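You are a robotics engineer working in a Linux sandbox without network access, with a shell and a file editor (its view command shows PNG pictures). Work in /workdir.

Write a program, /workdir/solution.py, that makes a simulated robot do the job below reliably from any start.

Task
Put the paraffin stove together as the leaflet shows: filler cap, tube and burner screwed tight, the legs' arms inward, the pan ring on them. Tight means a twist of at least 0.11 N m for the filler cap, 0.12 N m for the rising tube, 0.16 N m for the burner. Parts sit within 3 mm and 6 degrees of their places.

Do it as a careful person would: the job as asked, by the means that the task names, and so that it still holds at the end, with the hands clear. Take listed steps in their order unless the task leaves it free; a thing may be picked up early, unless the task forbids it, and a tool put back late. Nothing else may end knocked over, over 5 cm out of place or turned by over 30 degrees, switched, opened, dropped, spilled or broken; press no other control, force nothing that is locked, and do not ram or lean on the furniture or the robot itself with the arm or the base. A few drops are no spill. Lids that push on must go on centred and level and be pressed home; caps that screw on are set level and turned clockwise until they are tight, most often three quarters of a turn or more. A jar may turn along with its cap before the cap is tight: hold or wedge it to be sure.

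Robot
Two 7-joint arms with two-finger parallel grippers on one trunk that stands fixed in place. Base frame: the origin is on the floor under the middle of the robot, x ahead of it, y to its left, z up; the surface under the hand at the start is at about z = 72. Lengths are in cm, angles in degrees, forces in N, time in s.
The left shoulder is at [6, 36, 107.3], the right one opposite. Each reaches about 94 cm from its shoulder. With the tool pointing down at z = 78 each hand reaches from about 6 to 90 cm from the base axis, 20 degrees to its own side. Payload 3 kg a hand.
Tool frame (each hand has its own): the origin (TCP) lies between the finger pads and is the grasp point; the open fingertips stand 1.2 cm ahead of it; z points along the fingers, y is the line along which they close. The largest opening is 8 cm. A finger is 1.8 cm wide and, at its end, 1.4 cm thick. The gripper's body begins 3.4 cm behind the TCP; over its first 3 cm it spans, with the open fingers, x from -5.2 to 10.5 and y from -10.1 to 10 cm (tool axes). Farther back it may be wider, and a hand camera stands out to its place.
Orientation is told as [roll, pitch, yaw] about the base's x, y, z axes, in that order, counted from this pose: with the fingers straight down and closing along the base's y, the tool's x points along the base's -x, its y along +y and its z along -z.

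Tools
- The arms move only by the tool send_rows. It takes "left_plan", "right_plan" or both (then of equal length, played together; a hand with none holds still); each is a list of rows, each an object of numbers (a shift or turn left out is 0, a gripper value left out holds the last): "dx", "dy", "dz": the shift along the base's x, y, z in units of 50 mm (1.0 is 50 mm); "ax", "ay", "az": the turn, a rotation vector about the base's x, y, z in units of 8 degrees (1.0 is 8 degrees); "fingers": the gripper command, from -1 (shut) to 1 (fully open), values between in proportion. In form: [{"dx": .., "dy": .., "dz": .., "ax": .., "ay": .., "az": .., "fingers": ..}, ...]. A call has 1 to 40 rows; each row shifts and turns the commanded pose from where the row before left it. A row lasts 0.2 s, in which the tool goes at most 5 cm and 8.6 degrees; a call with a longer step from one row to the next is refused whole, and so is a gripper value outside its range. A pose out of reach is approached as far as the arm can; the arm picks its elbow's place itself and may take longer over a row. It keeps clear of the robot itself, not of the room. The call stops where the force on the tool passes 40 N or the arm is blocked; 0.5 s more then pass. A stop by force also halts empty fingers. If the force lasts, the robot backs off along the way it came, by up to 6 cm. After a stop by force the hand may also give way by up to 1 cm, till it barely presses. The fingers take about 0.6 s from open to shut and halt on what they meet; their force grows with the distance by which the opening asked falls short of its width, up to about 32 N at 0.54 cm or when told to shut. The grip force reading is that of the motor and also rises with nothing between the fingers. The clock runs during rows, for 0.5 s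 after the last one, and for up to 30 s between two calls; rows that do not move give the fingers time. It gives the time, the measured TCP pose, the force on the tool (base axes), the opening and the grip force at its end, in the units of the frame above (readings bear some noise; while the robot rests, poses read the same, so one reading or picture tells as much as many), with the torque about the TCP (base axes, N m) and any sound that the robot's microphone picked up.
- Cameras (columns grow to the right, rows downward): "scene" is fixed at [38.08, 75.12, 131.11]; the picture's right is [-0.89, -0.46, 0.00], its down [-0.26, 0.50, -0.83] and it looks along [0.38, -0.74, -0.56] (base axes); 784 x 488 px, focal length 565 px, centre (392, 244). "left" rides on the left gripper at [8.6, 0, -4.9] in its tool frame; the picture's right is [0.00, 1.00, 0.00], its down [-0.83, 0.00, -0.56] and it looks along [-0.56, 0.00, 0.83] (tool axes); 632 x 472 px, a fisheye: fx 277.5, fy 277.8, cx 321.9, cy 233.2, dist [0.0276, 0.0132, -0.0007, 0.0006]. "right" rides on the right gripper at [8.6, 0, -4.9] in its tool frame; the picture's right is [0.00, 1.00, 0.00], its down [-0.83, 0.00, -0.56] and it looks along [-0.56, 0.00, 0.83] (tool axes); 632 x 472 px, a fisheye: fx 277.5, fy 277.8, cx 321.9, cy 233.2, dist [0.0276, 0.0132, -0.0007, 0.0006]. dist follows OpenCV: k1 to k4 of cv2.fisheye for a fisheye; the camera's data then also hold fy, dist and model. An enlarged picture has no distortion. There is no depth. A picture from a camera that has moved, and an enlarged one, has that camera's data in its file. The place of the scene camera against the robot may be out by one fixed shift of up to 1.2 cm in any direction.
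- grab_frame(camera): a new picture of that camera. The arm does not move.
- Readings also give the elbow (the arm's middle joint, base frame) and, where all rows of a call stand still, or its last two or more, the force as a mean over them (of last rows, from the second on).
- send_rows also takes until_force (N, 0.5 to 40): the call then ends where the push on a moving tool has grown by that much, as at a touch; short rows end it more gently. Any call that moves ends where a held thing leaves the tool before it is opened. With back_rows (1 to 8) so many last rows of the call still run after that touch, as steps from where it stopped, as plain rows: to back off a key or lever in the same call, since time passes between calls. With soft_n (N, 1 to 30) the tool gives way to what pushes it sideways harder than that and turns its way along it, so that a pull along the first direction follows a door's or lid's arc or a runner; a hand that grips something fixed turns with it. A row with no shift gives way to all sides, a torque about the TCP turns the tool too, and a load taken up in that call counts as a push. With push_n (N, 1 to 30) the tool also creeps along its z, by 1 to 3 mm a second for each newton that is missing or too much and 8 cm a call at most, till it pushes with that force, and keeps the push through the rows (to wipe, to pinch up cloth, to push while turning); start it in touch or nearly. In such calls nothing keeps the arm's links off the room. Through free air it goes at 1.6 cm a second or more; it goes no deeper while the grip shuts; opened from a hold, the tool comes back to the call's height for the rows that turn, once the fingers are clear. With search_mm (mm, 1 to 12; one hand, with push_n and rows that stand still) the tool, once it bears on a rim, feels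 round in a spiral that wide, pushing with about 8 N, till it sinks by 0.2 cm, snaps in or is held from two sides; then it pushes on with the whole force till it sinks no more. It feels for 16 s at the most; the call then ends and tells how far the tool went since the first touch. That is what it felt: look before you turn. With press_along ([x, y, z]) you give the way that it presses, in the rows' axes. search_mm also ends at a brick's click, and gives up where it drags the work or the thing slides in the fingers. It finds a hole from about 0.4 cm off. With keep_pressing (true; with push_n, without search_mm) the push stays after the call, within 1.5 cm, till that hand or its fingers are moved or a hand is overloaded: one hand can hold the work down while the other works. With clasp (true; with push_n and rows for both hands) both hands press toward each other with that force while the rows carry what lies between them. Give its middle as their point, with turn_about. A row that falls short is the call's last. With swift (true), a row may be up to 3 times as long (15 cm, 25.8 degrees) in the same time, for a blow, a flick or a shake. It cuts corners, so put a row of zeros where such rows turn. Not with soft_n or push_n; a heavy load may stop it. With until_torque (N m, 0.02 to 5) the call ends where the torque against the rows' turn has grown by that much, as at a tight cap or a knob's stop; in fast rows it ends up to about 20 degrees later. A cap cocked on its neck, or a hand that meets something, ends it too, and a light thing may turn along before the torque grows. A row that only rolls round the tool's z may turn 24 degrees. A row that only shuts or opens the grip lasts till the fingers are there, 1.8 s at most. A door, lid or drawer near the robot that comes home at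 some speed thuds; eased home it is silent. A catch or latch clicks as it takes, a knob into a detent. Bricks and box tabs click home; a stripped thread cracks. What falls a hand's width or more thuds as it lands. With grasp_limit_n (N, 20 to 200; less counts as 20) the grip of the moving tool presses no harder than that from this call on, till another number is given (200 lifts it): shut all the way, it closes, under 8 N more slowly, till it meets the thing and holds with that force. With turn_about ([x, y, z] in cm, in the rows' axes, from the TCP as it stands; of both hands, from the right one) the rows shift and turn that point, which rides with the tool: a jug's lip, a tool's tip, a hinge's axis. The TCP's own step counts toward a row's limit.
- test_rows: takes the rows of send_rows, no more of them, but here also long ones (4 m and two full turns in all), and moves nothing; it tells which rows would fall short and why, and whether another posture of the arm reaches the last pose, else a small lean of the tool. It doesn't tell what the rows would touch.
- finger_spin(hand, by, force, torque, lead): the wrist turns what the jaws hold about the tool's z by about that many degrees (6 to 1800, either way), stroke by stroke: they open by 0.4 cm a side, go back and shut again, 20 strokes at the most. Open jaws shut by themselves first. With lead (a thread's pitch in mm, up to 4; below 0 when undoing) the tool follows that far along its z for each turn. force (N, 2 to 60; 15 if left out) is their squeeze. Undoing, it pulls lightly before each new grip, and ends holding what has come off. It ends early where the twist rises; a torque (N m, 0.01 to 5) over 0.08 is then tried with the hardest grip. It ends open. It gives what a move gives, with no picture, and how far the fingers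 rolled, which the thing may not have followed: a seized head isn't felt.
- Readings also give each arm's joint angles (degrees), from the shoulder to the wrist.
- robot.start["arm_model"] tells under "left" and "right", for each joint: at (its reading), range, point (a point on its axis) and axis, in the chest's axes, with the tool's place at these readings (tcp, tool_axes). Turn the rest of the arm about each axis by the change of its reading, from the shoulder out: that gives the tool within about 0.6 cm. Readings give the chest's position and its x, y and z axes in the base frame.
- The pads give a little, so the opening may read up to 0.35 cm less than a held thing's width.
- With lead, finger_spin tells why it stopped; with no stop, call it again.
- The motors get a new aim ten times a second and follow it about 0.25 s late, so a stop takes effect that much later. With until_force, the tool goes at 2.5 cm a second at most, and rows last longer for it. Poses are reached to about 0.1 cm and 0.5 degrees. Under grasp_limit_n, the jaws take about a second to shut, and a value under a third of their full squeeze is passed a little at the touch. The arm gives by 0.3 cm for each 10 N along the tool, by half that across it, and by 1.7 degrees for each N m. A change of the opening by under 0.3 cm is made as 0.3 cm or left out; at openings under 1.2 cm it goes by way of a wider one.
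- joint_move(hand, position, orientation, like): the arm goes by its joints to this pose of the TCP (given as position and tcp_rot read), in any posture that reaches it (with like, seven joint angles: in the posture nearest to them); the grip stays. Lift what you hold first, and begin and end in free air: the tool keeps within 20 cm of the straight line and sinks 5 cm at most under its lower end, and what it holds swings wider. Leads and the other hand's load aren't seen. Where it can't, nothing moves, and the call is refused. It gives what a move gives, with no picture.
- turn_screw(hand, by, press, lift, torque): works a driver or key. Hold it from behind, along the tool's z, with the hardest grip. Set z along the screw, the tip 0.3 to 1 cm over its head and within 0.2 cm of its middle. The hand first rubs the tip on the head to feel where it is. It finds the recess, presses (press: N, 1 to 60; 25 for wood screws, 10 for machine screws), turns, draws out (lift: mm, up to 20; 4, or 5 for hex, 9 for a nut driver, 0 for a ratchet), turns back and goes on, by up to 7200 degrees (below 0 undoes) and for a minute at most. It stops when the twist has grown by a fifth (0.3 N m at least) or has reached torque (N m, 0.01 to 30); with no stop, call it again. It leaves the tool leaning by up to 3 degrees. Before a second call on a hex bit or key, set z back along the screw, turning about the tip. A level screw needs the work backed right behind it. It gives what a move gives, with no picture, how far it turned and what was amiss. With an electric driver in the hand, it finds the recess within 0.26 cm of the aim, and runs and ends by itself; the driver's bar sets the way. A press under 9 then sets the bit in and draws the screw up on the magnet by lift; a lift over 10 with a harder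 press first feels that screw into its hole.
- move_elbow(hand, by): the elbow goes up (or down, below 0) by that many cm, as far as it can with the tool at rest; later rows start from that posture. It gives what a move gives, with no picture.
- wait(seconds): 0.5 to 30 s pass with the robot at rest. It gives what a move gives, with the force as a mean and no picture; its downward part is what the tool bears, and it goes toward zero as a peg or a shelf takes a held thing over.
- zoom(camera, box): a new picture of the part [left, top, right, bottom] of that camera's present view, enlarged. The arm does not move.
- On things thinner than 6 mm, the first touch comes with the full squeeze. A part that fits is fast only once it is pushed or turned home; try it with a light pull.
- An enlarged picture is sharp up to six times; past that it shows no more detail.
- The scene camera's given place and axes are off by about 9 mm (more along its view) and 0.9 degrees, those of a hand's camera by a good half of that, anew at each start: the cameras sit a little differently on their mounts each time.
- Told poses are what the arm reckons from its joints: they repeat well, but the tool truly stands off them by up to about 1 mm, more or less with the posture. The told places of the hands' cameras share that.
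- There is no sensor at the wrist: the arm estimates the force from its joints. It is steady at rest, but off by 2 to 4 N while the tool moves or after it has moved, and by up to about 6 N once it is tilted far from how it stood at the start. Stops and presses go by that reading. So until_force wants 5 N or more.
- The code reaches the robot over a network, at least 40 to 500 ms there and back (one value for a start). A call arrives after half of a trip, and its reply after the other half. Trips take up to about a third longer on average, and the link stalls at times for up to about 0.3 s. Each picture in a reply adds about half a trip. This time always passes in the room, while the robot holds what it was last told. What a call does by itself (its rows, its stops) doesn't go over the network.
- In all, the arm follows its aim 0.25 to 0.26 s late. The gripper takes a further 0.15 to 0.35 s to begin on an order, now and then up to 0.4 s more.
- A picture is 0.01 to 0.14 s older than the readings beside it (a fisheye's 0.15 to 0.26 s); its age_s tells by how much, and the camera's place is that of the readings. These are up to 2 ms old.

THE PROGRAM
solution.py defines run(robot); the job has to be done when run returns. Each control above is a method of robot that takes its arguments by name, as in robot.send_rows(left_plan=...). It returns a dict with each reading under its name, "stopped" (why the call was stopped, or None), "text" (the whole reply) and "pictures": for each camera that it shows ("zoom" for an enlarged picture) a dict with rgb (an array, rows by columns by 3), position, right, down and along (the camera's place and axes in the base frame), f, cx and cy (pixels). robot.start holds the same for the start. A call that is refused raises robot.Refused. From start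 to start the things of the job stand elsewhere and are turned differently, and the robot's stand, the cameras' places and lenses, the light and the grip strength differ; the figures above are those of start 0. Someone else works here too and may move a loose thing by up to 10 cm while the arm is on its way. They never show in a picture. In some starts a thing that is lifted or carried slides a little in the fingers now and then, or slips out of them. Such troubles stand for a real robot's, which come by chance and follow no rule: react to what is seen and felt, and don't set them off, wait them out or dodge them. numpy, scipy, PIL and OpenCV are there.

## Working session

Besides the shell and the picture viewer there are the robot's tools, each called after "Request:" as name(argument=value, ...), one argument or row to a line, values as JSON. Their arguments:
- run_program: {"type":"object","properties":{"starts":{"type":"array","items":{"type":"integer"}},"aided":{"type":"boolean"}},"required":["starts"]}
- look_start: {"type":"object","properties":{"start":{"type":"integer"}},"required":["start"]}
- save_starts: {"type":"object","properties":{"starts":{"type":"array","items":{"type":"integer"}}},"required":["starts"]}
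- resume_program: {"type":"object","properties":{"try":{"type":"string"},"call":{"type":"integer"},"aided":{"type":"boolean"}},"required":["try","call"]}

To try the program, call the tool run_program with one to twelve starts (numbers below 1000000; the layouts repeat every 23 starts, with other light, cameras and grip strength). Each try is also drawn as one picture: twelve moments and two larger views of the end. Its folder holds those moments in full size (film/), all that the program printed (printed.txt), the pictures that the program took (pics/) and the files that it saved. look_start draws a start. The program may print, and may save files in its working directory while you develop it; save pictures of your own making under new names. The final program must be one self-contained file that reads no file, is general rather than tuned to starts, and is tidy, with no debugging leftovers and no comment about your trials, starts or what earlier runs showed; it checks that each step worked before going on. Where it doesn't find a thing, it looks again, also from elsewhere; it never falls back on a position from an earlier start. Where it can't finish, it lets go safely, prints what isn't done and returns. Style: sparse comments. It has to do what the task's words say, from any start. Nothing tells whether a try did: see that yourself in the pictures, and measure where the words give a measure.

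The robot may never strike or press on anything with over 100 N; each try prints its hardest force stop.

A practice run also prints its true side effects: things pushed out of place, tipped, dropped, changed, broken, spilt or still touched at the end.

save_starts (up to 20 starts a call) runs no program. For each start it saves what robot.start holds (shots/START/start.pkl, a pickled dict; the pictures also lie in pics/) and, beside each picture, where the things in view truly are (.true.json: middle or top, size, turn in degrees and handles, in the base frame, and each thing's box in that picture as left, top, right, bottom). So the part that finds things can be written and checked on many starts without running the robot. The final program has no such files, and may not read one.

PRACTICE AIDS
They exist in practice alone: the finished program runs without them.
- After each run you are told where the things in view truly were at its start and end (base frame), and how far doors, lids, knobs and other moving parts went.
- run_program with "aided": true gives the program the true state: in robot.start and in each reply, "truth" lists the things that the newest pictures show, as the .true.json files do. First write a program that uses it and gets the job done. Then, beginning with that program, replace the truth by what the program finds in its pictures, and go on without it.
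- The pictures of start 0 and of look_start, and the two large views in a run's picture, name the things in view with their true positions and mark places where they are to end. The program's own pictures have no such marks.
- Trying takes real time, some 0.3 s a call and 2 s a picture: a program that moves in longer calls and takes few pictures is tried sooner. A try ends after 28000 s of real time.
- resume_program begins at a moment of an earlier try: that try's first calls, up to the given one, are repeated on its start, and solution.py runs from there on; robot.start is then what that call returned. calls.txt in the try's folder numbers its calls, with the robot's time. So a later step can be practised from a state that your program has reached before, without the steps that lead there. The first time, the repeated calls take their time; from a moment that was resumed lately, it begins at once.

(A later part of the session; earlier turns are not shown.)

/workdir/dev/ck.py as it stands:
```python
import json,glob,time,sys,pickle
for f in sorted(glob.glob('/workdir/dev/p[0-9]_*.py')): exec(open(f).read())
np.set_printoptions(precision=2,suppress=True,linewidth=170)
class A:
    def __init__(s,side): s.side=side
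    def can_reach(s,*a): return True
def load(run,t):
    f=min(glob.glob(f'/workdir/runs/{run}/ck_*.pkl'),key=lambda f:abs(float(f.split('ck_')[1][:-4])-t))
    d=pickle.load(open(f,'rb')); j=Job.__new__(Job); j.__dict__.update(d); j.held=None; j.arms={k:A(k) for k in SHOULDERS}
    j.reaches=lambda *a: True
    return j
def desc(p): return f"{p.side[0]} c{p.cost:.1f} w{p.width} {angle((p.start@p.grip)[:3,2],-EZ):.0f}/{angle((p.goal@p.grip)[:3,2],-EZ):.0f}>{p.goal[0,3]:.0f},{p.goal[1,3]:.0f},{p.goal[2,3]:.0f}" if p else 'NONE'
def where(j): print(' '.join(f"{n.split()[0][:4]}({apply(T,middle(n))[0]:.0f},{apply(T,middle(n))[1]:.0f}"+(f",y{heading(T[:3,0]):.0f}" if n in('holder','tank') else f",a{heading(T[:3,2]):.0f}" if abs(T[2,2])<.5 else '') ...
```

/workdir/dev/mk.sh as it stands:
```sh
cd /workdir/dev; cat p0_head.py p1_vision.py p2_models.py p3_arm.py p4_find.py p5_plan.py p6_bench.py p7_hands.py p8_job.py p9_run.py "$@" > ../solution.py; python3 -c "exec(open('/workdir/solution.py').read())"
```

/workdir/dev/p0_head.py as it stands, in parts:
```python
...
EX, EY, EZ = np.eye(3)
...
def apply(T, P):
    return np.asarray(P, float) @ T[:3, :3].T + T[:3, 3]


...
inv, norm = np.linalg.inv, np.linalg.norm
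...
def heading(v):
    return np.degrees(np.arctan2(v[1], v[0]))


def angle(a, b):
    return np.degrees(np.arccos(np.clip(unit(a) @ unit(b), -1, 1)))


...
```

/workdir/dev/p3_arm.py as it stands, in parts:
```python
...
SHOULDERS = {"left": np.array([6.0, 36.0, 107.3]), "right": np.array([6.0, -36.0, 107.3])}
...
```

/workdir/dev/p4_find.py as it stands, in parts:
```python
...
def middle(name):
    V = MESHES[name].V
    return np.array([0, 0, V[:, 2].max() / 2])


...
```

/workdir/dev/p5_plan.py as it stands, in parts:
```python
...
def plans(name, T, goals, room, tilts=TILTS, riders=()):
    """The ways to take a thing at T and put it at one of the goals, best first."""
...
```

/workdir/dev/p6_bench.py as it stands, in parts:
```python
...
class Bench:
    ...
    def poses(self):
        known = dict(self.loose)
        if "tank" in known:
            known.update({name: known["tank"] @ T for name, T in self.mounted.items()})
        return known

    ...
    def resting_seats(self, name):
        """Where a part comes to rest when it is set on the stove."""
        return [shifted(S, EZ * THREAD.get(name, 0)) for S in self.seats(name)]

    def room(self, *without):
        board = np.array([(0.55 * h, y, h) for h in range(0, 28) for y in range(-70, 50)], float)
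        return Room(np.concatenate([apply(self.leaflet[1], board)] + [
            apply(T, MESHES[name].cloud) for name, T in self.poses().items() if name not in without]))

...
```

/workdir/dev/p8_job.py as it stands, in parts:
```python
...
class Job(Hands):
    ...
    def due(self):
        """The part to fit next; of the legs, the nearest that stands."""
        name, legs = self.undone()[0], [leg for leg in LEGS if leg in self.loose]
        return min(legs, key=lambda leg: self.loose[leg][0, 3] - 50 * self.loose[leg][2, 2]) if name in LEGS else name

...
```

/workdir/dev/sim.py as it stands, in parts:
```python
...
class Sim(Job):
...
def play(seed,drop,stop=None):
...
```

```bash
cd /workdir/dev; cat p8_job.py p9_run.py; cat dbg.py e11.py
```

```text
# ---------------------------------------------------------------- the job

PITCH = {"filler cap": 0.15, "rising tube": 0.125, "burner": 0.125}
PRESS = {"filler cap": 9, "rising tube": 10, "burner": 13}
GRIP_HEIGHT = {"filler cap": 1.45, "rising tube": 2.55, "burner": 3.0}
STROKE = 240
FOOTPRINT = ([((0, 0, 0), 6.2)] + [(S[:3, 3], 1.0) for S in SOCKETS]
             + [(apply(flat(0, 0, 0, 30), (r, 0, 0)), 1.1) for r in (7, 8.6)])


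class Job(Hands):
    def __init__(self, robot):
        super().__init__(robot)
        self.tight, self.fetched, self.hemmed_in = set(), set(), set()
        self.work_place, self.bad_places, self.searches = None, [], 0

    def undone(self):
        return [name for name in ORDER if name not in (self.tight if name in SCREWED else self.mounted)]

    def due(self):
        """The part to fit next; of the legs, the nearest that stands."""
        name, legs = self.undone()[0], [leg for leg in LEGS if leg in self.loose]
        return min(legs, key=lambda leg: self.loose[leg][0, 3] - 50 * self.loose[leg][2, 2]) if name in LEGS else name

    def awkward(self, name):
        """Whether a loose part leaves the arms little choice of how to take it."""
        T = self.loose.get(name)
        return T is not None and (T[2, 2] < 0.5 or min(strain(side, T[:3, 3]) for side in SHOULDERS) > 4
                                  or norm((T - self.loose["tank"])[:2, 3]) < 9 + extent(name) * (name not in LEGS))

    # the tank's place

    def work_places(self):
        """Poses for the tank with their costs and the small things in the way, the best first."""
        tank, todo = self.loose["tank"], self.undone()
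        x, y, turn = (a.ravel() for a in np.meshgrid(np.arange(58, 84.0), np.arange(-16, 34.0), (0, -20, 20, -45, 45)))
        moves = np.vstack([np.zeros(3), np.column_stack([x - tank[0, 3], y - tank[1, 3], turn])])

        def at(point, share=1.0):
            a = np.radians(heading(tank[:3, 0]) + share * moves[:, 2])
            offset = np.column_stack([np.cos(a), np.sin(a)]) * point[0] + np.column_stack([-np.sin(a), np.cos(a)]) * point[1]
            return tank[:2, 3] + share * moves[:, :2] + offset

        cost = norm(moves[:, :2], axis=1) / 15 + abs(moves[:, 2]) / 90 + moves.any(1)
        nearest_leg = min((self.loose[leg][:3, 3] for leg in LEGS if leg in self.loose), key=norm, default=None)
        sockets = iter(inv(tank) @ S for S in self.seats(LEGS[0]))
        tall = [apply(self.loose[leg], MESHES[leg].cloud) for leg in LEGS if leg in self.loose]
        tall = cKDTree(np.concatenate(tall + [np.zeros((1, 3))])[:, :2])
        unfit = np.zeros(len(moves), bool)
        for name in todo:
            seat = at(next(sockets)[:3, 3] if name in LEGS else SEATS[name])
            source = nearest_leg if name in LEGS else self.poses()[name][:3, 3]
            if name in SCREWED:
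                cost += np.minimum(*(np.minimum(strain(side, seat), 6) ** 2 / 12 + strain(side, source) ** 2 / 100 for side in SHOULDERS))
                unfit |= (np.minimum(*(strain(side, seat) for side in SHOULDERS)) > 4.5) | (tall.query(seat)[0] < SPIN_RADIUS)
            else:
                cost += np.minimum(*(strain(side, seat) ** 2 / 70 + strain(side, source) ** 2 / 50 for side in SHOULDERS))
        cost += 20 * unfit + 50 * (self.margin()[cells(at((0, 0)))] < 9.5) * moves.any(1)
        for T in self.bad_places:
            cost += 10 * (norm(at((0, 0)) - T[:2, 3], axis=1) < 4)
        blocked = {}
        for name, T in self.loose.items():
            if name != "tank":
                cloud = apply(T, MESHES[name].cloud)
                tree = cKDTree(cloud[cloud[:, 2] < TABLE + 9][::2, :2])
                gaps = [np.min([tree.query(at(c, share), distance_upper_bound=10)[0] - r for c, r in FOOTPRINT], 0)
                        for share in np.linspace(0, 1, 9)]
                blocked[name] = moves.any(1) & ((np.min(gaps, 0) < min(0.7, gaps[0][0] - 0.1)) | (gaps[-1] < 1.5))
                cost += blocked[name] * (50 if name in (*LEGS, "holder", *self.hemmed_in) else 0.4 if T[2, 2] < 0.5 else 1.6)
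        rated, hindrance = [], self.hindrance()
        while cost.min() < 50 and len(rated) < 200 and sum(c < cost.min() for c, *_ in rated) < 10:
            k = cost.argmin()
            goal = nudged(tank, np.r_[moves[k, :2], 0, 0, 0, moves[k, 2]])
            rated.append((cost[k] + hindrance(goal), goal, [name for name in blocked if blocked[name][k]]))
            cost[norm((moves - moves[k]) * (1, 1, 0.1), axis=1) < 2.5] = np.inf
        return sorted(rated, key=first)[:10]

    def hindrance(self):
        """A function that rates how much the stove, at some pose, keeps the arms from the parts that are hard to take."""
        stove, awkward = [MESHES["tank"].cloud] + [apply(T, MESHES[name].cloud) for name, T in self.mounted.items()], []
        for name in ORDER:
            if self.awkward(name):
                T, due = self.loose[name], name == self.due()
                picks = plans(name, T, [T], self.room(name, "tank", *self.mounted))[:60]
                awkward.append((40 if due else 2, np.concatenate(stove)[::2], picks[::1 if due else 4]))
            if name not in self.mounted and name not in LEGS:
                stove.append(apply(pose(SEATS[name]), MESHES[name].cloud))

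        def rate(goal):
            rooms = ((weight, Room(apply(goal, cloud)), picks) for weight, cloud, picks in awkward)
            return sum(weight for weight, room, picks in rooms if all(
                room.cost(p.side, p.start @ p.grip, hand_boxes(p.width + 2.4, BACK_OFF)) == np.inf for p in picks))

        return rate

    def place_tank(self):
        """Takes one step toward having the tank where the hands can work on it."""
        tank = self.loose["tank"]
        for _, goal, in_the_way in self.work_places():
            if norm(goal - tank) < 0.01:
                self.work_place = goal[:3, 3]
                return
            slide = [nudged(tank, share * np.r_[goal[:3, 3] - tank[:3, 3], rotvec(goal[:3, :3] @ tank[:3, :3].T)])
                     for share in np.linspace(0, 1, 7)]
            room = self.room("tank", *self.mounted, *in_the_way)
            riders = [apply(T, MESHES[name].cloud) for name, T in self.mounted.items()]
            for plan in plans("tank", tank, [goal], room, STEEP + LEANING + SLANTED[:2], riders)[:6]:
                arm, boxes = self.arms[plan.side], hand_boxes(plan.width + 0.6)
                if (all(room.cost(plan.side, T @ plan.grip, boxes) < np.inf for T in slide)
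                        and self.reaches(arm, *(T @ plan.grip for T in slide[::3]))):
                    if not in_the_way:
                        return self.drag_tank(plan)
                    if not self.shift(in_the_way[0], np.concatenate([apply(T, MESHES["tank"].cloud[::5]) for T in slide])):
                        self.hemmed_in.add(in_the_way[0])
                    return None
        self.work_place = tank[:3, 3]

    def drag_tank(self, plan):
        if self.take("tank", plan):
            arm = self.held.arm
            try:
                arm.go(shifted(plan.goal, EZ * 0.05) @ inv(self.held.H), step=0.8, turn=3, until_force=18)
            finally:
                self.loose["tank"] = flat(*self.held.T[:2, 3], TABLE, heading(self.held.T[:3, 0]))
                self.release(arm)
            self.scan(plan.goal[:2, 3], arm=arm)
            if "tank" in self.loose and norm((self.loose["tank"] - plan.goal)[:3, 3]) < 1:
                self.work_place = plan.goal[:3, 3]

    # screwing

    def spinner(self, name):
        """An arm that can turn a part through a whole stroke at its seat."""
        room, boxes = self.room(name), hand_boxes(BITES[name][1] + 0.8)
        point = self.seats(name)[0][:3, 3] + EZ * (GRIP_HEIGHT[name] + 0.1)
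        for side in sorted(self.arms, key=lambda side: wrist(side, point, -EZ)[0]):
            stroke = [with_roll(side, point, -EZ, ROLL_RANGE[side][1] - 20 - a) for a in range(0, STROKE + 31, 10)]
            if all(room.cost(side, T, boxes) < np.inf for T in stroke):
                return self.arms[side]
        return None

    def gauge(self, arm, name):
        """Sees how a part stands on its stud; returns how far it has yet to go down, or None if that can't be seen."""
        tank = self.loose["tank"]
        found, score = fit(MESHES["tank"], tank, [arm.look(self.seats(name)[0][:3, 3] - EZ, 5.5)],
                           (0.3, 0.3, 0.06, 0, 0, 0.7), self.blockers(arm, "tank"), 0.45)
        if score < 0.45:
            self.withdraw(arm)
            self.forget("tank")
            raise Trouble("the tank isn't where it was")
        self.loose["tank"] = found
        T, seat = self.poses()[name], self.seats(name)[0]
        view, blockers = arm.look(apply(T, middle(name)), extent(name) + 0.8), self.blockers(arm, name)
        T, score = max((fit(MESHES[name], shifted(T, EZ * up) @ flat(0, 0, 0, turn), [view], (0.02, 0.02, 0.2, 0, 0, 8), blockers)
                        for up in (-0.2, -0.08, 0.05) for turn in (0, 15)), key=second)
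        if score < 0.5:
            return None
        self.mounted[name] = flat(*SEATS[name][:2], T[2, 3] - found[2, 3], heading((inv(found) @ T)[:3, 0]))
        return T[2, 3] - seat[2, 3]

    def twist(self, arm, name, turn):
        """Turns the gripped part clockwise under a push; returns how far the tank went along."""
        rows = int(np.ceil(abs(turn) / (5 if abs(turn) <= 30 else 15)))
        poses = [nudged(arm.aim, np.r_[0, 0, 0, 0, 0, -turn * k / rows]) for k in range(rows + 1)]
        stopped = arm.follow(poses[:1] + poses, push_n=PRESS[name])
        arm.aim = pose((*poses[-1][:2, 3], arm.T[2, 3]), poses[-1][:3, :3]) if not stopped else arm.T
        tank, part, view = self.loose["tank"], self.poses()[name], arm.frame()
        blockers = [arm.blockers(), MESHES[name].faces_at(part)]
        found = max((fit(MESHES["tank"], turned(tank, part[:3, 3], -EZ * a), [view], (0.15, 0.15, 0.06, 0, 0, 3), blockers)
                     for a in np.linspace(0, turn, int(abs(turn) / 6) + 1)), key=second)[0]
        along = wrap(heading(tank[:3, 0]) - heading(found[:3, 0]))
        if abs(along) > 1 or norm((found - tank)[:2, 3]) > 0.15:
            self.loose["tank"] = found
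        self.mounted[name] = self.mounted[name] @ flat(0, 0, 0, along - turn)
        return along

    def screw(self, arm, name):
        """Turns a part down its thread till the tank, pressed onto the table, turns along or the hardest grip slips."""
        opening, resistance, slips, turn_left = BITES[name][1] + 0.8, 0.0, 0, (THREAD[name] / PITCH[name] + 3) * 360

        def grip_pose(above=0.0):
            T = self.poses()[name]
            G = with_roll(arm.side, T[:3, 3] + EZ * (GRIP_HEIGHT[name] + above), -EZ, ROLL_RANGE[arm.side][1] - 35)
            return nudged(G, np.r_[0, 0, 0, 0, 0, wrap(heading(T[:3, 0]) - heading(G[:3, 0]), 30)])

        def resists():
            return resistance >= 12 or slips >= 3 or turn_left <= 0

        self.travel(arm, grip_pose(4), opening)
        self.gauge(arm, name)
        for _ in range(16):
            arm.go(grip_pose(), step=0.5, turn=20)
            free = ((self.gauge(arm, name) or 0) - 0.08) / PITCH[name] * 360
            arm.go(grip_pose())
            arm.settle(grip_pose())
            arm.grip(0, grasp_limit_n=200)
            stroke = STROKE if abs(arm.opening - BITES[name][1]) < 0.4 else 0
            while stroke and not resists():
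                turn = min(stroke, 120 if free > 120 and resistance < 2 else 24)
                along = self.twist(arm, name, turn)
                stroke, free, turn_left = stroke - turn, free - turn, turn_left - turn
                resistance = max(along, resistance + along - 1.5, 0)
                if abs(apply(inv(arm.T), self.poses()[name][:3, 3])[0]) > 0.4:
                    stroke, slips = 0, slips + (free < 480)
            arm.go(shifted(arm.aim, EZ * 0.03 * max(arm.reading("force")[2] - 2, 0)))
            arm.grip(opening)
            if resists():
                break
        gap = self.gauge(arm, name)
        self.withdraw(arm)
        if not resists() or (gap or 0) > 0.2:
            raise Trouble(f"the {name} didn't come tight")
        self.tight.add(name)

    # the whole

    def search(self):
        if not self.survey():
            self.searches += 1
            if "tank" not in self.loose or not any(self.rescue(name) for name in self.missing() if name in TINTS):
                raise Trouble("not found: " + ", ".join(self.missing()))

    def rescue(self, name):
        """Looks whether a missing part leans on something. If so, lays it flat or slides the tank out of its way."""
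        for seen in self.overviews:
            seen.cover(self.poses())
        T, score = propped_pose(name, self.overviews, self.margin() > 0.7)
        if score > 0.45 and not self.lay_flat(name, T):
            self.loose[name], self.propped = T, name
            self.bad_places.append(self.loose["tank"])
            try:
                self.place_tank()
            finally:
                self.forget(name)
                self.propped = None
        return score > 0.45

    def step(self):
        """Does the next thing that the assembly needs."""
        self.check_hold()
        self.free_fingers()
        if self.held:
            return self.deliver()
        if self.missing():
            return self.search()
        name = self.due()
        if self.work_place is None or norm(self.work_place - self.loose["tank"][:3, 3]) > 3:
            return self.place_tank()
        arm = self.spinner(name) if name in SCREWED else None
        if arm and name in self.mounted:
            return self.screw(arm, name)
        workable = arm or name not in SCREWED
        plan = workable and self.choose(name, self.resting_seats(name), STEEP if name == "pan ring" else TILTS)
        if plan:
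            return self.take(name, plan, "tank")
        if (workable or self.awkward(name) and name not in self.fetched) and self.shift(name):
            return self.fetched.add(name)
        T = self.poses()[name]
        for other in SMALL + ("pan ring",):
            if other != name and other in self.loose and workable and not plans(name, T, [T], self.room(name)):
                if plans(name, T, [T], self.room(name, other)) and self.shift(other, apply(T, MESHES[name].cloud)):
                    return None
        if workable and not plans(name, T, [T], self.room(name, "tank", *self.mounted)):
            self.forget(name)
        else:
            self.work_place = None
            self.bad_places.append(self.loose["tank"])
        raise Trouble(f"there is no way to fit the {name} from here")

    def calibrate(self):
        for arm in self.arms.values():
            if arm.calibrate() < 0.7:
                self.park(arm)
                arm.calibrate()

    def put_aside(self):
        if self.held:
            self.held.base, self.held.tries = None, 1
            self.deliver()


def attempt(action, *arguments):
    """Runs one action; False if it went wrong."""
    try:
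        action(*arguments)
    except Exception as trouble:
        print(f"{type(trouble).__name__}: {trouble}")
        return False
    return True


def run(robot):
    job = Job(robot)
    attempt(job.calibrate)
    setbacks = steps = 0
    while job.undone() and setbacks < 16 and steps < 60 and job.searches < 5:
        before = len(job.undone())
        setbacks += not attempt(job.step)
        steps += 1
        if len(job.undone()) < before:
            setbacks = steps = job.searches = 0
    for action in (job.check_hold, job.put_aside, job.put_down_here, job.free_fingers):
        attempt(action)
    for arm in job.arms.values():
        attempt(job.park, arm)
    print("Not done: " + ", ".join(job.undone()) if job.undone() else "The stove is assembled.")
import pickle
from PIL import Image
np.set_printoptions(precision=3,suppress=True,linewidth=170)
def save(name,view,arm=None,items=(),blockers=(),mesh=None):
    d=dict(view.picture); d['T']=view.T
    if arm is not None: d['tool']=arm.T; d['opening']=arm.opening
    d['items']=[(n,T) for n,T in items]; d['blockers']=[np.float32(x) for x in blockers]
    pickle.dump(d,open(name+'.pkl','wb'))
    im=view.rgb.copy()
    for n,T in items:
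        p=Probe(mesh or MESHES[n],T,view,3,blockers)
        if len(p.P):
            st,pl=p.peaks(); q=(st*np.exp(-.5*(pl/1.5)**2)).max(1)
            for uv,s in zip(p.uv,q): cv2.circle(im,tuple(np.rint(uv*16).astype(int)),14,(0,255,0) if s>.4 else (255,0,0),-1,cv2.LINE_AA,4)
    Image.fromarray(im).save(name+'.png')
def show(a,tag=''):
    L=a.readings; h=a.side
    print(tag,'t',L['time_s'],'p',L[h+'_position'],'rot',L[h+'_tcp_rot'],'F',L[h+'_force'],'T',L[h+'_ft_torque'],'open',L[h+'_opening'],'gf',L[h+'_grasp_force'],'q7',L[h+'_joint angles'][6])
def extra(reply):
    return [l for l in reply['text'].split('\n') if not l.startswith(('left_','right_','chest','time_s'))]
def truth(readings,name): return [t for t in readings['truth'] if t['name']==name]
def tank_truth(t):
    T=flat(t['centre'][0],t['centre'][1],72,t['yaw']); return T@pose((-.64,-.85,0))
def down(p,yaw=0): return pose(p,rot(EZ*yaw)@DOWN)
import time
NM={'inner cap':'inner burner cap','outer cap':'outer burner cap','tank':'stove tank','holder':'leg holder',**dict.fromkeys(LEGS,'stove leg')}
RD={}
def true_of(name,T):
    off={'tank':(.64,.85,4),**dict.fromkeys(LEGS,(-1.45,0,8))}.get(name,middle(name))
    p=apply(T,off); c=[t for t in RD['r'].get('truth',[]) if t['name']==NM.get(name,name)]
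    if not c: return None
    t=min(c,key=lambda t:norm(t['centre']-p)); return t,p-t['centre']
def err(name,T):
    r=true_of(name,T)
    if r is None: return ''
    t,e=r; s='e(%d,%d,%d)'%tuple(np.rint(e*10))
    if name in LEGS or name=='tank': s+='y%.0f'%wrap(heading(T[:3,0])-t['yaw'])
    return s
def report(b):
    print('; '.join(f"{n.split()[0]} {err(n,T)}" for n,T in b.poses().items()))
_fit=fit; FITS=[]
def fit(mesh,T,views,spread,blockers=(),search=0.0):
    r=_fit(mesh,T,views,spread,blockers,search); FITS.append((mesh,views,blockers,r)); del FITS[:-150]; return r
def snap(tag,k=-1):
    mesh,views,bl,(T,s)=FITS[k]; n=([n for n,m in MESHES.items() if m.V is mesh.V]+['tank'])[0]
    for i,v in enumerate(views): save(f"{tag}{'_%d'%i if i else ''}",v,None,[(n,T)],bl,mesh)
def setup(b):
    RD['r']=b.arms['left'].readings
    class D(dict):
        def __setitem__(s,n,T):
            ks=[k for k,f in enumerate(FITS) if f[3][0] is T]
            if ks and RD.get('verbose',1):
                print(f"  {n} {FITS[ks[-1]][3][1]:.2f} {err(n,T)}",end=''); RD['n']=RD.get('n',0)+1; snap(f"s{RD['n']:03d}_{n.split()[0]}",ks[-1])
            dict.__setitem__(s,n,T)
    b.loose=D(b.loose)

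import glob,os
def rel(name):
    t={t['name']:t for t in RD['r'].get('truth',[])}
    if 'stove tank' not in t or NM.get(name,name) not in t: return ''
    a,b=t['stove tank'],t[NM.get(name,name)]
    return f"[y{a['yaw']:.0f} foot{b['foot_top_z'][0]} t{b['tilt']} r{wrap(b['yaw']-a['yaw']):.0f}]"
def checkpoint(b):
    d={k:(dict(v) if isinstance(v,dict) else v) for k,v in b.__dict__.items() if not callable(v) and k not in('arms','held','overviews')}
    d['held']=b.held and dict(b.held.__dict__,arm=b.held.arm.side)
    d['arms']={s:(a.mount,a.aim) for s,a in b.arms.items()}
    d['where']=RD['r']['left_position']+RD['r']['right_position']
    pickle.dump(d,open(f"ck_{RD['r']['time_s']:.1f}.pkl",'wb'))
def restore(b,start):
    c=[(abs(float(f.split('ck_')[1][:-4])-start['time_s']),-os.path.getmtime(f),f) for f in glob.glob('/workdir/runs/*/ck_*.pkl')]
    for _,_,f in sorted(c)[:30]:
        d=pickle.load(open(f,'rb'))
        if norm(np.array(d['where'])-np.array(list(start['left_position'])+list(start['right_position'])))<.3: break
    else: raise SystemExit('no checkpoint')
    for s,(m,aim) in d.pop('arms').items(): b.arms[s].mount,b.arms[s].aim=m,aim
    h=d.pop('held'); d.pop('where')
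    for k,v in d.items():
        if k=='loose': dict.update(b.loose,v)
        else: setattr(b,k,v)
    if h: b.held=Held.__new__(Held); b.held.__dict__.update(h,arm=b.arms[h['arm']])
def trace(b):
    def hook(n,after):
        f=getattr(b,n)
        def g(*a,**k):
            RD['f0']=len(FITS) and FITS[-1]; RD['H']=b.held and b.held.H.copy()
            r=f(*a,**k); after(r,*a,**k); return r
        setattr(b,n,g)
    def num(): RD['n']=RD.get('n',0)+1; return f"s{RD['n']:03d}"
    def P(s): print(s,end='')
    def took(r,name,p,*a):
        a=b.arms[p.side]; P(f"\n[{RD['r']['time_s']:.0f}] {name[:6]} {p.side[0]} c{p.cost:.0f} {angle((p.start@p.grip)[:3,2],-EZ):.0f}/{angle((p.goal@p.grip)[:3,2],-EZ):.0f}>{p.goal[0,3]:.0f},{p.goal[1,3]:.0f},{p.goal[2,3]:.0f}"+(f" L{max(f[3][1] for f in FITS[-5:] if f[1] is FITS[-1][1])*100:.0f}"+(f" F{a.squeeze:.0f}" if name=='filler cap' else f" w{a.opening*100:.0f}/{a.squeeze:.0f}" if name in LEGS else '') if r else ' False'))
    hook('take',took)
    def measured(r):
        h=b.held; k=[i for i,f in enumerate(FITS) if f[3][0] is h.H][-1]; d=inv(RD['H'])@h.H; p=apply(inv(RD['H']),(0,0,0))
        P(f" H{FITS[k][3][1]*100:.0f}"+(e if any(c in (e:=err(h.name,h.T)) for c in '23456789') else '')+(f" d{norm(apply(h.H,p)):.1f}/{norm(rotvec(d)):.0f}" if norm(apply(h.H,p))>.25 or norm(rotvec(d))>2.5 else '')); snap(num()+'_held',k)
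    hook('measure',measured)
    hook('lower',lambda r,*a,**k: abs(r)>.1 and P(f" gap{r:.2f}"))
    hook('sight',lambda r,*a: (P(f" S{FITS[-1][3][1]*100:.0f}{'w' if FITS[-1][0].focus[1]>5 else ''}"),snap(num()+'_sight')))
    def confirmed(r,arm,name,goal,base,sure):
        k=max(range(-5,0),key=lambda k:FITS[k][3][1] if FITS[k][1] is FITS[-1][1] else 0); T,q=FITS[k][3]; o=inv(goal)@T
        if r or sure<.7: P(f" C{q*100:.0f}"+(f" {norm(o[:2,3]):.2f},{o[2,3]:.2f},{angle(o[:3,2],EZ):.0f}" if norm(o[:3,3])>.17 or angle(o[:3,2],EZ)>3.5 else '')+('' if name in b.mounted else ' LOOSE')); snap(num()+'_put',k)
    hook('find_on',confirmed)
    hook('gauge',lambda r,arm,name: P(f" {r*100:.0f}" if r is not None and r<.12 else ' g?' if r is None else '.'))
    hook('twist',lambda r,arm,name,turn: (abs(r)>1.5 and P(f" a{r:.0f}"+(f"/{turn}" if turn!=24 else '')), abs(x:=apply(inv(arm.T),b.poses()[name][:3,3])[0])>.3 and P(f"x{x*10:.0f}"), abs(r)>1.5 and name=='filler cap' and P(rel(name).split(' ')[-1][:-1])))
    hook('rescue',lambda r,name: P(f" RESCUE {name} {r}"))
    hook('put_down_here',lambda r: 0)
    f1=b.lose
    def lose(n,T): P(f" !{n[:6]}"); f1(n,T)
    b.lose=lose
    f0=b.forget
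    def forget(n): P(f" -{n[:6]}"); f0(n)
    b.forget=forget
_follow=Arm.follow
def follow(self,poses,opening=None,**o):
    s=_follow(self,poses,opening,**o)
    x=[l for l in extra(self.readings) if any(w in l for w in ('sound','hear','click','crack','thud'))]
    if x: print(' SOUND',x,end='')
    if s and o.get('until_force',99)>=10: print(f" STOP[{self.readings['time_s']:.0f}] {s.split(': ',1)[-1][:26]} left{np.round(poses[-1][:3,3]-self.T[:3,3],1)}",end='')
    return s
Arm.follow=follow

_pp=propped_pose
def propped_pose(name,ov,us):
    T,s=_pp(name,ov,us); print(f"\n propped {name} {s:.2f} n{len(ov)}",'' if T is None else f"{apply(T,middle(name)).round(1)} t{angle(T[:3,2],EZ):.0f} {err(name,T)}",end=''); return T,s

import traceback
_init=Job.__init__
def init(b,robot):
    _init(b,robot); setup(b); trace(b); RD['verbose']=0; RD['b']=b
    if robot.start['time_s']>0: restore(b,robot.start); b.calibrate=lambda: None
    step=b.step
    def st(): checkpoint(b); return step()
    b.step=st
Job.__init__=init
def attempt(action,*a):
    try: action(*a)
    except Exception as t:
        print(f" TROUBLE[{RD['r']['time_s']:.0f}]",str(t).split(': ',1)[-1].replace('the ','')[:36],end=';')
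        if not isinstance(t,Trouble): traceback.print_exc(-3)
        RD['bad']=RD.get('bad',0)+1
        if FITS: snap(f"trouble{RD['bad']}")
        if RD['bad']>RD.get('patience',9): RD['b'].searches=99
        return False
    return True
_run=run
def run(robot):
    _run(robot); b=RD['b']
    if 'truth' in RD['r'] and 'tank' in b.loose:
        a=b.arms['left']; b.travel(a,view_pose(b.loose['tank'][:3,3]+EZ*10,36,55,0),8,TABLE+24); v=a.look(b.loose['tank'][:3,3]+EZ*9,12); save('zfinal',v)
        th=RD['r']['truth']; t=truth(RD['r'],'stove tank')
        if t:
            T=tank_truth(t[0]); out=[]
            for x in th:
                n={v:k for k,v in NM.items()}.get(x['name'],x['name']); p=apply(inv(T),x['centre'])
                if n in LEGS:
                    S=min(SOCKETS,key=lambda S:norm(S[:2,3]-p[:2])); e=apply(inv(S),p)-(-1.45,0,8); norm(e)<3 and out.append('leg(%d,%d,%d)'%tuple(np.rint(e*10))+f"t{x['tilt']}")
                elif n in SEATS:
                    e=p-SEATS[n]-middle(n)
                    if (norm(e)>0.17 or x['tilt']>0 or n=='pan ring') and (norm(e)<3 or n in b.mounted): out.append(n[:3]+'(%d,%d,%d)'%tuple(np.rint(e*10))+f"t{x['tilt']}")
            print('TRUE',' '.join(out))
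        b.park(a)
```

```bash
cd /workdir/dev; sh mk.sh dbg.py e11.py e14.py; ls ../runs | tail -8
```

```text
049_start70
049_start71
049_start73
050_start74
050_start76
050_start77
050_start79
051_start74
```

Request:
resume_program(
  try="050_start74",
  call=673,
  aided=true,
)

```text
start 74: the program ran to its end; ended at 1434 s after 133 calls; force stops 0; side effects: none; picture: runs/052_start74/film.png
truly, at the start (base frame, cm): stove tank middle [80.6, 9.8, 76.0], turned 14.0 degrees; stove leg middle [70.4, -3.3, 80.8], turned -120.0 degrees; stove leg middle [75.2, -6.0, 80.8], turned -120.0 degrees; stove leg middle [79.9, -8.8, 80.8], turned -120.0 degrees; pan ring middle [78.9, -24.2, 72.4], turned 47.0 degrees; spirit cup middle [87.3, 45.1, 72.6], turned 43.0 degrees; inner burner cap middle [85.8, 26.6, 72.6], turned -109.0 degrees; outer burner cap middle [80.3, 23.3, 72.9], turned 107.0 degrees; filler cap middle [81.2, 32.5, 72.7], turned -110.0 degrees; rising tube middle [65.4, 16.4, 73.1], turned 75.0 degrees; burner middle [75.6, 49.2, 74.0], turned -2.0 degrees; leg holder middle [74.6, -7.4, 73.8], turned -120.0 degrees
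truly, at the end (base frame, cm): stove tank middle [69.1, 13.0, 76.0], turned -51.0 degrees; stove leg middle [70.4, -3.3, 80.8], turned -120.0 degrees; stove leg middle [75.2, -6.0, 80.8], turned -120.0 degrees; stove leg middle [79.9, -8.8, 80.8], turned -120.0 degrees; pan ring middle [78.9, -24.2, 72.4], turned 47.0 degrees; spirit cup middle [68.0, 13.0, 83.0], turned -25.0 degrees; inner burner cap middle [68.1, 12.9, 86.6], turned -62.0 degrees; outer burner cap middle [68.0, 13.0, 86.8], turned 138.0 degrees; filler cap middle [64.6, 10.3, 79.9], turned 156.0 degrees; rising tube middle [68.0, 13.0, 81.4], turned -20.0 degrees; burner middle [68.0, 13.0, 84.7], turned -71.0 degrees; sheave middle [66.5, -56.5, 72.8], turned -90.0 degrees

[1206] tank l c1 0/0>68,13,72 L72
[1242] inner  l c5 21/64>69,32,76 L74 H85 gap-0.14 -inner  found(70,29,t180)e(-1,1,1)
[1296] inner  l c5 21/64>69,32,76 L74 H87 gap-0.21 -inner  found(69,33,t0)e(0,1,1)
[1347] inner  l c3 0/0>68,13,86 L84 S77 H86 C88
[1395] outer  l c2 0/0>68,13,86 L91 S76 H70 C89The stove is assembled.
TRUE
```

```bash
cd /workdir/dev; cat sim.py; nproc; ls ../shots 2>/dev/null | head -50
```

```text
exec(open('ck.py').read())
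class FA:
    def __init__(s,side): s.side=side; s.T=s.aim=PARKED[side]; s.opening=8; s.squeeze=0
    def can_reach(s,*a): return True
def clear(j,name,T,gap):
    c=apply(T,MESHES[name].cloud)
    if c[:,0].min()<j.edge+1 or c[:,0].max()>j.edge+36: return False
    if name in SMALL and gap>1 and min(norm(T[:2,3]-S[:2]) for S in SHOULDERS.values())>86.7: return False
    o=[apply(S,MESHES[n].cloud)[::2,:2] for n,S in j.poses().items() if n!=name]
    return not o or cKDTree(np.concatenate(o)).query(c[::2,:2])[0].min()>gap
class Sim(Job):
    def __init__(j,seed,drop):
        r=j.rng=np.random.default_rng(seed); j.drop=drop; j.log=[]
        j.loose={}; j.mounted={}; j.held=None; j.arms={k:FA(k) for k in SHOULDERS}; j.tight=set(); j.fetched=set(); j.hemmed_in=set(); j.work_place=None; j.bad_places=[]; j.lost_at=[]; j.upset=set(); j.rounds=1; j.searches=0; j.propped=None
        j.edge=r.uniform(54,58); dy=r.uniform(-7,7); e=j.edge
        j.bare=(GRID[...,0]>e)&(GRID[...,1]<56+dy); j.leaflet=(1,flat(e+40,5,72))
        def put(n,x,y,R,gap):
            while True:
                T=resting(n,R(),r.uniform(*x),r.uniform(*y)+dy)
                if clear(j,n,T,gap): j.loose[n]=T; return
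        any_=lambda: rot(EZ*r.uniform(0,360))
        put('tank',(e+10,e+28),(1,7),any_,0)
        put('holder',(e+10,e+25),(-20,-7),lambda: rot(EZ*r.uniform(-122,-60)),1.5)
        for n,S in zip(LEGS,SLOTS): j.loose[n]=j.loose['holder']@S
        put('pan ring',(e+9,e+32),(-38,-20),any_,2.5)
        for n in SMALL: put(n,(e+3,e+33),(0,43),(lambda: any_()@LYING) if n=='rising tube' else any_,3.5)
    def reaches(j,*a): return True
    def check_hold(j): pass
    def free_fingers(j): pass
    def scan(j,*a,**k): return False
    def survey(j,*a): return True
    def lift(j): j.held.lifted=True
    def take(j,name,plan,base=None):
        arm=j.arms[plan.side]; arm.T=arm.aim=plan.start@plan.grip; arm.opening=plan.width
        j.held=Held(arm,name,plan.start,plan.goal,base); j.log.append(f"{name[:4]}{'>'+(base or 'table')[:3] if base!='tank' else ''}"+(f"[{plan.cost:.0f}]" if plan.cost>5.5 else ''))
        if name!='tank': del j.loose[name]
        return True
    def drag_tank(j,plan):
        j.loose['tank']=plan.goal; j.work_place=plan.goal[:3,3]; j.log.append('T')
    def falls(j,goal):
        h=j.held; r=j.rng
        if r.random()>=j.drop: return False
        j.held=None; j.upset.add(h.name); s=r.random()**2
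        for k in range(300):
            ways=postures(h.name,True); w=np.array({'spirit cup':(7,0,0),'inner cap':(5.5,1,0),'outer cap':(6,.5,0),'filler cap':(4,3,0),'burner':(3.5,6.5),'rising tube':(1,9)}.get(h.name,[1]*len(ways)),float); way=ways[r.choice(len(ways),p=w/w.sum())]
            T=resting(h.name,rot(EZ*r.uniform(0,360))@way[0],*((h.T*(1-s)+goal*s)[:2,3]+r.normal(0,2+k/20+3*(h.name in LEGS),2)))
            if clear(j,h.name,T,0.3): break
        j.loose[h.name]=T; j.log.append('DROP'); return True
    def insert(j,goal):
        h=j.held
        if j.falls(goal): return
        if h.base=='tank': j.mounted[h.name]=inv(j.loose['tank'])@goal
        else: j.loose[h.name]=goal
        j.held=None
    def set_down(j,goal):
        h=j.held
        if j.falls(goal): return
        j.loose[h.name]=goal; j.held=None
    def screw(j,arm,name):
        j.loose['tank']=turned(j.loose['tank'],j.poses()[name][:3,3],-EZ*j.rng.uniform(12,28)); j.mounted[name]=pose(SEATS[name]); j.tight.add(name)
def play(seed,drop,stop=None):
    j=Sim(seed,drop); setbacks=steps=0; t0=time.time(); j.worst=0
    while j.undone() and setbacks<6 and steps<24:
        before=len(j.undone()); t1=time.time()
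        try: j.step()
        except Trouble as t:
            setbacks+=1; j.log.append('!'+str(t).split()[-3][:4])
            if stop: return j
        steps+=1; j.worst=max(j.worst,time.time()-t1)
        if len(j.undone())<before: setbacks=steps=0
    j.time=time.time()-t0
    return j
if __name__=='__main__' and len(sys.argv)>2:
    drop=float(sys.argv[1]); bad=0; n=0; acts=0
    for seed in eval(sys.argv[2]):
        j=play(seed,drop); n+=1; bad+=bool(j.undone()); acts+=len(j.log)
        if j.undone() or len(j.log)>16+12*(drop>0):
            print(seed,'FAIL' if j.undone() else 'ok',' '.join(j.log)[-230:],f"{j.time:.0f}s/{j.worst:.0f}",flush=True)
        if j.undone(): pickle.dump({k:v for k,v in j.__dict__.items() if k not in('arms','held')},open(f'/tmp/sim{seed}.pkl','wb'))
    print('failed',bad,'of',n,'acts',acts/n)
2
0
1
10
11
2
3
4
5
6
7
8
9
```

```bash
cd /workdir/dev; (OMP_NUM_THREADS=1 timeout 560 python3 sim.py 0 "range(0,40)" > /tmp/simA.txt 2>&1 &) ; OMP_NUM_THREADS=1 timeout 560 python3 sim.py 0.2 "range(100,130)" > /tmp/simB.txt 2>&1; sleep 5; cat /tmp/simA.txt /tmp/simB.txt
```

```text
25 FAIL T fill risi[7] spir burn !cap 9s/3
failed 1 of 40 acts 11.125
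103 FAIL risi>tab DROP risi>tab DROP T fill DROP fill>tab fill DROP !cap oute>tab T fill risi>tab risi spir burn oute>tab inne[8] oute DROP oute firs DROP seco DROP thir !leg T firs>tab DROP !leg T !leg T !leg T !leg T !leg 194s/20
105 ok fill>tab T fill risi>tab DROP risi spir burn inne oute firs seco DROP thir DROP thir>tab[8] thir !leg T seco>tab[7] seco>hol seco DROP seco>hol[10] DROP seco>hol DROP seco>hol seco DROP seco>hol seco pan  86s/13
107 FAIL T fill DROP !cap T fill DROP fill>tab[10] fill risi spir burn inne oute firs DROP seco DROP thir !leg T !leg T !leg T !leg T !leg T !leg 137s/17
```

```bash
cd /workdir/dev; cat > t17.py <<'EOF'
import sys
src=open('sim.py').read().split("if __name__")[0]; exec(src)
for seed,drop in eval(sys.argv[1]):
    j=play(seed,drop,stop=True)
    print(seed,' '.join(j.log))
    name=j.due()
    for n,T in j.poses().items():
        if n in j.loose: print('  ',n,apply(T,middle(n)).round(1),'tilt %.0f'%angle(T[:3,2],EZ),'head %.0f'%heading(T[:3,2] if abs(T[2,2])<.5 else T[:3,0]))
    T=j.poses()[name]
    print('  due',name,'picks',len(plans(name,T,[T],j.room(name))),'without tank',len(plans(name,T,[T],j.room(name,'tank',*j.mounted))),'seat',len(plans(name,T,j.resting_seats(name),j.room(name))), 'reach',[round(norm(T[:2,3]-S[:2]),1) for S in SHOULDERS.values()])
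EOF
OMP_NUM_THREADS=1 timeout 560 python3 t17.py "[(25,0),(107,.2)]"
```

```text
25 T fill risi[7] spir burn !cap
   tank [70.2  1.9 76. ] tilt 0 head 44
   holder [ 68.  -17.   73.8] tilt 0 head -114
   first leg [ 63.  -14.7  80.8] tilt 0 head -114
   second leg [ 68.  -17.   80.8] tilt 0 head -114
   third leg [ 73.  -19.3  80.8] tilt 0 head -114
   pan ring [ 76.1 -34.3  72.4] tilt 0 head 53
   outer cap [80.5 18.1 72.9] tilt 0 head -132Traceback (most recent call last):
  File "/workdir/dev/t17.py", line 9, in <module>
    T=j.poses()[name]
      ~~~~~~~~~^^^^^^
KeyError: 'inner cap'
```

```bash
cd /workdir/dev; cat > t17.py <<'EOF'
import sys
src=open('sim.py').read().split("if __name__")[0]; exec(src)
Sim.forget=lambda j,n: j.log.append('forget')
for seed,drop in eval(sys.argv[1]):
    j=play(seed,drop,stop=True)
    print(seed,' '.join(j.log))
    name=j.due()
    for n,T in j.poses().items():
        if n in j.loose: print('  ',n,apply(T,middle(n)).round(1),'tilt %.0f'%angle(T[:3,2],EZ),'head %.0f'%heading(T[:3,2] if abs(T[2,2])<.5 else T[:3,0]))
    T=j.poses()[name]
    print('  due',name,'picks',len(plans(name,T,[T],j.room(name))),'without tank',len(plans(name,T,[T],j.room(name,'tank',*j.mounted))),'seat',len(plans(name,T,j.resting_seats(name),j.room(name))), 'reach',[round(norm(T[:2,3]-S[:2]),1) for S in SHOULDERS.values()], 'edge',j.edge)
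EOF
OMP_NUM_THREADS=1 timeout 560 python3 t17.py "[(25,0),(107,.2)]"
```

```text
25 T fill risi[7] spir burn forget !cap
   tank [70.2  1.9 76. ] tilt 0 head 44
   holder [ 68.  -17.   73.8] tilt 0 head -114
   first leg [ 63.  -14.7  80.8] tilt 0 head -114
   second leg [ 68.  -17.   80.8] tilt 0 head -114
   third leg [ 73.  -19.3  80.8] tilt 0 head -114
   pan ring [ 76.1 -34.3  72.4] tilt 0 head 53
   inner cap [85.5 -5.7 72.6] tilt 0 head 28
   outer cap [80.5 18.1 72.9] tilt 0 head -132
  due inner cap picks 0 without tank 0 seat 0 reach [np.float64(89.8), np.float64(85.0)] edge 54.642884932928034
107 T fill DROP !cap
   tank [72. 12. 76.] tilt 0 head -179
   holder [72.8 -7.4 73.8] tilt 0 head -117
   first leg [67.9 -4.9 80.8] tilt 0 head -117
   second leg [72.8 -7.4 80.8] tilt 0 head -117
   third leg [ 77.7 -10.   80.8] tilt 0 head -117
   pan ring [ 84.4 -34.2  72.4] tilt 0 head 60
   rising tube [62.6 39.3 73.1] tilt 90 head 113
   spirit cup [87.4 22.2 72.6] tilt 0 head 104
   burner [81.3 37.8 74. ] tilt 0 head 87
   inner cap [62.9 12.2 72.6] tilt 0 head -42
   outer cap [63.4 19.1 72.9] tilt 0 head -153
   filler cap [64.6  5.2 72.7] tilt 0 head -146
  due filler cap picks 0 without tank 39 seat 0 reach [np.float64(66.2), np.float64(71.6)] edge 56.59414367760103
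```

```bash
cd /workdir/dev; mkdir -p old/v53; cp p*.py old/v53/; sh mk.sh; python3 -m pyflakes ../solution.py 2>&1 | head; python3 - <<'EOF'
import ast,collections,re
src=open('/workdir/solution.py').read(); t=ast.parse(src)
words=collections.Counter(re.findall(r'[A-Za-z_][A-Za-z_0-9]*',src))
for n in ast.walk(t):
    if isinstance(n,(ast.FunctionDef,ast.ClassDef)) and words[n.name]<2: print('unused def',n.name)
    if isinstance(n,ast.Name) and isinstance(n.ctx,ast.Store) and words[n.id]<2: print('unused name',n.id,n.lineno)
    if isinstance(n,ast.Attribute) and isinstance(n.ctx,ast.Store) and words[n.attr]<2: print('unused attr',n.attr)
for f in ast.walk(t):
    if isinstance(f,ast.FunctionDef):
        st={n.id for n in ast.walk(f) if isinstance(n,ast.Name) and isinstance(n.ctx,ast.Store)}|{a.arg for a in f.args.args}
        ld={n.id for n in ast.walk(f) if isinstance(n,ast.Name) and isinstance(n.ctx,ast.Load)}
        u=st-ld-{'_','self'}
        if u: print(f.name,u)
print(collections.Counter(min(len(l)//10*10,150) for l in src.split('\n') if len(l)>=110))
for i,l in enumerate(src.split('\n'),1):
    if len(l)>130: print(i,len(l),l.strip()[:60])
EOF
```

```text
python3.13: No module named pyflakes
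unused def run
Counter({110: 69, 120: 36, 130: 9, 140: 1, 150: 1})
340 131 pump = [(0, 0), (0.9, 0), (0.9, 1.25), (1.04, 1.25), (1.04, 
374 134 "spirit cup": (48, [(0.45, 0), (2.0, 0), (2.2, 0.2), (2.2, 1
441 131 return pose(self.reading("position"), Rotation.from_euler("x
740 134 colour, shown = sum(chart[(..., *cells(eye + (P - eye) * (ey
771 134 for tilts in ((10,), (18, 26, 31, 36), (42, 48, 52), (62, 69
859 140 return ((np.clip(1 - near, 0, 1) ** 2).sum() * 2 + 2 * max(0
1159 135 T, score = fit(MESHES[name], T, [view], (0.3, 0.3, 0.02 + ti
1411 150 for S in spins(held.name, aligned(held.name, goal, held.T)) 
1527 131 goals = [pose((*spot, TABLE + 3.9), rot(EZ * turn) @ rot(EY 
1624 138 cost += np.minimum(*(np.minimum(strain(side, seat), 6) ** 2 
```

```bash
cd /workdir/dev; cat ed.py; python3 - <<'EOF'
for i,l in enumerate(open('/workdir/solution.py').read().split('\n'),1):
    if len(l)>120: print(i,len(l),l)
EOF
```

```text
def sub(f,a,b):
    s=open(f).read(); assert s.count(a)==1,(f,a[:80],s.count(a)); open(f,'w').write(s.replace(a,b))
110 122         ok = (uv[..., 0] > margin) & (uv[..., 0] < w - 1 - margin) & (uv[..., 1] > margin) & (uv[..., 1] < h - 1 - margin)
340 131     pump = [(0, 0), (0.9, 0), (0.9, 1.25), (1.04, 1.25), (1.04, 2.06), (0.2, 2.06), (0.2, 3.2), (0.9, 3.34), (0.9, 3.55), (0, 3.8)]
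345 126         lathe([(0, 5.3), (1.1, 5.3), (1.1, 7.2), (0.48, 7.2), (0.48, 7.92), (0.4, 8.1), (0, 8.1)], 24, pose((*FILLER_AT, 0))),
374 134     "spirit cup": (48, [(0.45, 0), (2.0, 0), (2.2, 0.2), (2.2, 1.2), (2.05, 1.2), (2.05, 0.5), (2.02, 0.4), (1.95, 0.33), (1.85, 0.3),
376 124     "burner": (48, [(0, 1.2), (0.43, 1.2), (0.43, 0), (1.3, 0), (1.3, 1.6), (2.1, 2.1), (2.1, 3.2), (0.8, 3.2), (0.8, 3.85),
391 123                         *[stack([(1.4, 1.1, 0), (1.4, 1.1, 2.8), (0.68, 0.38, 2.8), (0.57, 0.27, 2.5)], T) for T in SLOTS])
396 121 SEATS = {"filler cap": (*FILLER_AT, 7.2), "rising tube": (0, 0, 7.0), "spirit cup": (0, 0, 10.4), "burner": (0, 0, 10.7),
441 131         return pose(self.reading("position"), Rotation.from_euler("xyz", self.reading("tcp_rot"), degrees=True).as_matrix() @ DOWN)
483 124             return with_roll(self.side, p, unit(A[:3, 2] + s * (B[:3, 2] - A[:3, 2])), rolls[0] + s * (rolls[1] - rolls[0]))
683 122         P = P[self.view.inside(self.view.project(P), 12) & ~hidden(P, self.view.eye, np.concatenate(self.blockers(name)))]
740 134         colour, shown = sum(chart[(..., *cells(eye + (P - eye) * (eye[2] - TABLE) / (eye[2] - P[..., 2:])))] for eye, chart in charts)
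771 134                                       for tilts in ((10,), (18, 26, 31, 36), (42, 48, 52), (62, 69, 74, 90, 106, 111, 118, 132, 138)))
815 123     for x, near, far, back, tip in ((1.1, 1.0, 2.7, -3.4, -1.8), (1.0, 0.7, 2.1, -1.8, -0.6), (0.88, 0, 1.45, -0.6, 1.25)):
859 140         return ((np.clip(1 - near, 0, 1) ** 2).sum() * 2 + 2 * max(0, 1 - spare / 6) ** 2 + max(0, 1.5 - spare) + max(0, 1 - play / 50) ** 2
877 123         from_above = [[S for S in poses if (S @ grip)[2, 2] < -flattest] for poses in (square + askew * (not extra), ends)]
889 129             pairs = [(a + b + extra + 0.5 * bool(tilt % 90) + abs(roll_of(side, A @ grip) - roll_of(side, B @ grip)) / 300, A, B)
952 125     uv, width = views[0].project(pivot + (probe.P - pivot) @ rot(-leans)), max(1.0, 0.04 * views[0].scale(apply(T, LEG_TOP)))
998 124         return [S for S in slots if all(norm(S[:3, 3] - self.loose[leg][:3, 3]) > 1.5 for leg in LEGS if leg in self.loose)]
1093 125         """Looks where things were lost and then all over the table, each time from other places. Tells if all were found."""
1159 135                 T, score = fit(MESHES[name], T, [view], (0.3, 0.3, 0.02 + tilt / 50, tilt, tilt, 8), seen.blockers(name) + riders, 0.4)
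1231 122     drops, turns = ((0, 0.6, 1.2, 1.8), (0, 5, -5, 12, -12)) if name in LEGS else ((0, 0.5), (0, 7, -7, 15, -15, 25, -25))
1239 122     H = max((fit(mesh.near(LEG_TOP, 3), shifted(H, H[:3, :3] @ d), views[1:], (0.3, 0.02, 0.3, 0, 1, 0), blockers, search)
1282 127         stopped = arm.go(shifted(pick, -2.5 * pick[:3, 2]), step=1.5, until_force=12) or arm.go(pick, step=0.4, until_force=10)
1376 126         slot = next((S for S in self.free_slots() if held.name in LEGS and norm((S - T)[:3, 3]) < 1 and T[2, 2] > 0.95), None)
1411 150             for S in spins(held.name, aligned(held.name, goal, held.T)) if upright else [aligned(held.name, goal, T) for T in spins(held.name, goal)]:
1490 122         gap, tall = (cKDTree(cloud[:, :2]).query(P[..., :2])[0] for cloud in (others, others[others[:, 2] > TABLE + 4.5]))
1492 127         cost = norm(P - here[:3, 3], axis=-1) / 10 + reach + np.maximum(5.5 + radius - gap, 0) + np.maximum(11.5 - tall, 0) / 4
1527 131             goals = [pose((*spot, TABLE + 3.9), rot(EZ * turn) @ rot(EY * 95)) @ pose(-middle(name)) for turn in range(0, 360, 20)]
1549 124         """Pinches a part that leans at about the pose T and lets it settle on a free place; False if it can't be got at."""
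1611 125             offset = np.column_stack([np.cos(a), np.sin(a)]) * point[0] + np.column_stack([-np.sin(a), np.cos(a)]) * point[1]
1624 138                 cost += np.minimum(*(np.minimum(strain(side, seat), 6) ** 2 / 12 + strain(side, source) ** 2 / 100 for side in SHOULDERS))
1625 126                 unfit |= (np.minimum(*(strain(side, seat) for side in SHOULDERS)) > 4.5) | (tall.query(seat)[0] < SPIN_RADIUS)
1627 122                 cost += np.minimum(*(strain(side, seat) ** 2 / 70 + strain(side, source) ** 2 / 50 for side in SHOULDERS))
1639 125                 cost += blocked[name] * (50 if name in (*LEGS, "holder", *self.hemmed_in) else 0.4 if T[2, 2] < 0.5 else 1.6)
1649 122         """A function that rates how much the stove, at some pose, keeps the arms from the parts that are hard to take."""
1683 123                     if not self.shift(in_the_way[0], np.concatenate([apply(T, MESHES["tank"].cloud[::5]) for T in slide])):
1724 130         T, score = max((fit(MESHES[name], shifted(T, EZ * up) @ flat(0, 0, 0, turn), [view], (0.02, 0.02, 0.2, 0, 0, 8), blockers)
1739 123         found = max((fit(MESHES["tank"], turned(tank, part[:3, 3], -EZ * a), [view], (0.15, 0.15, 0.06, 0, 0, 3), blockers)
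```

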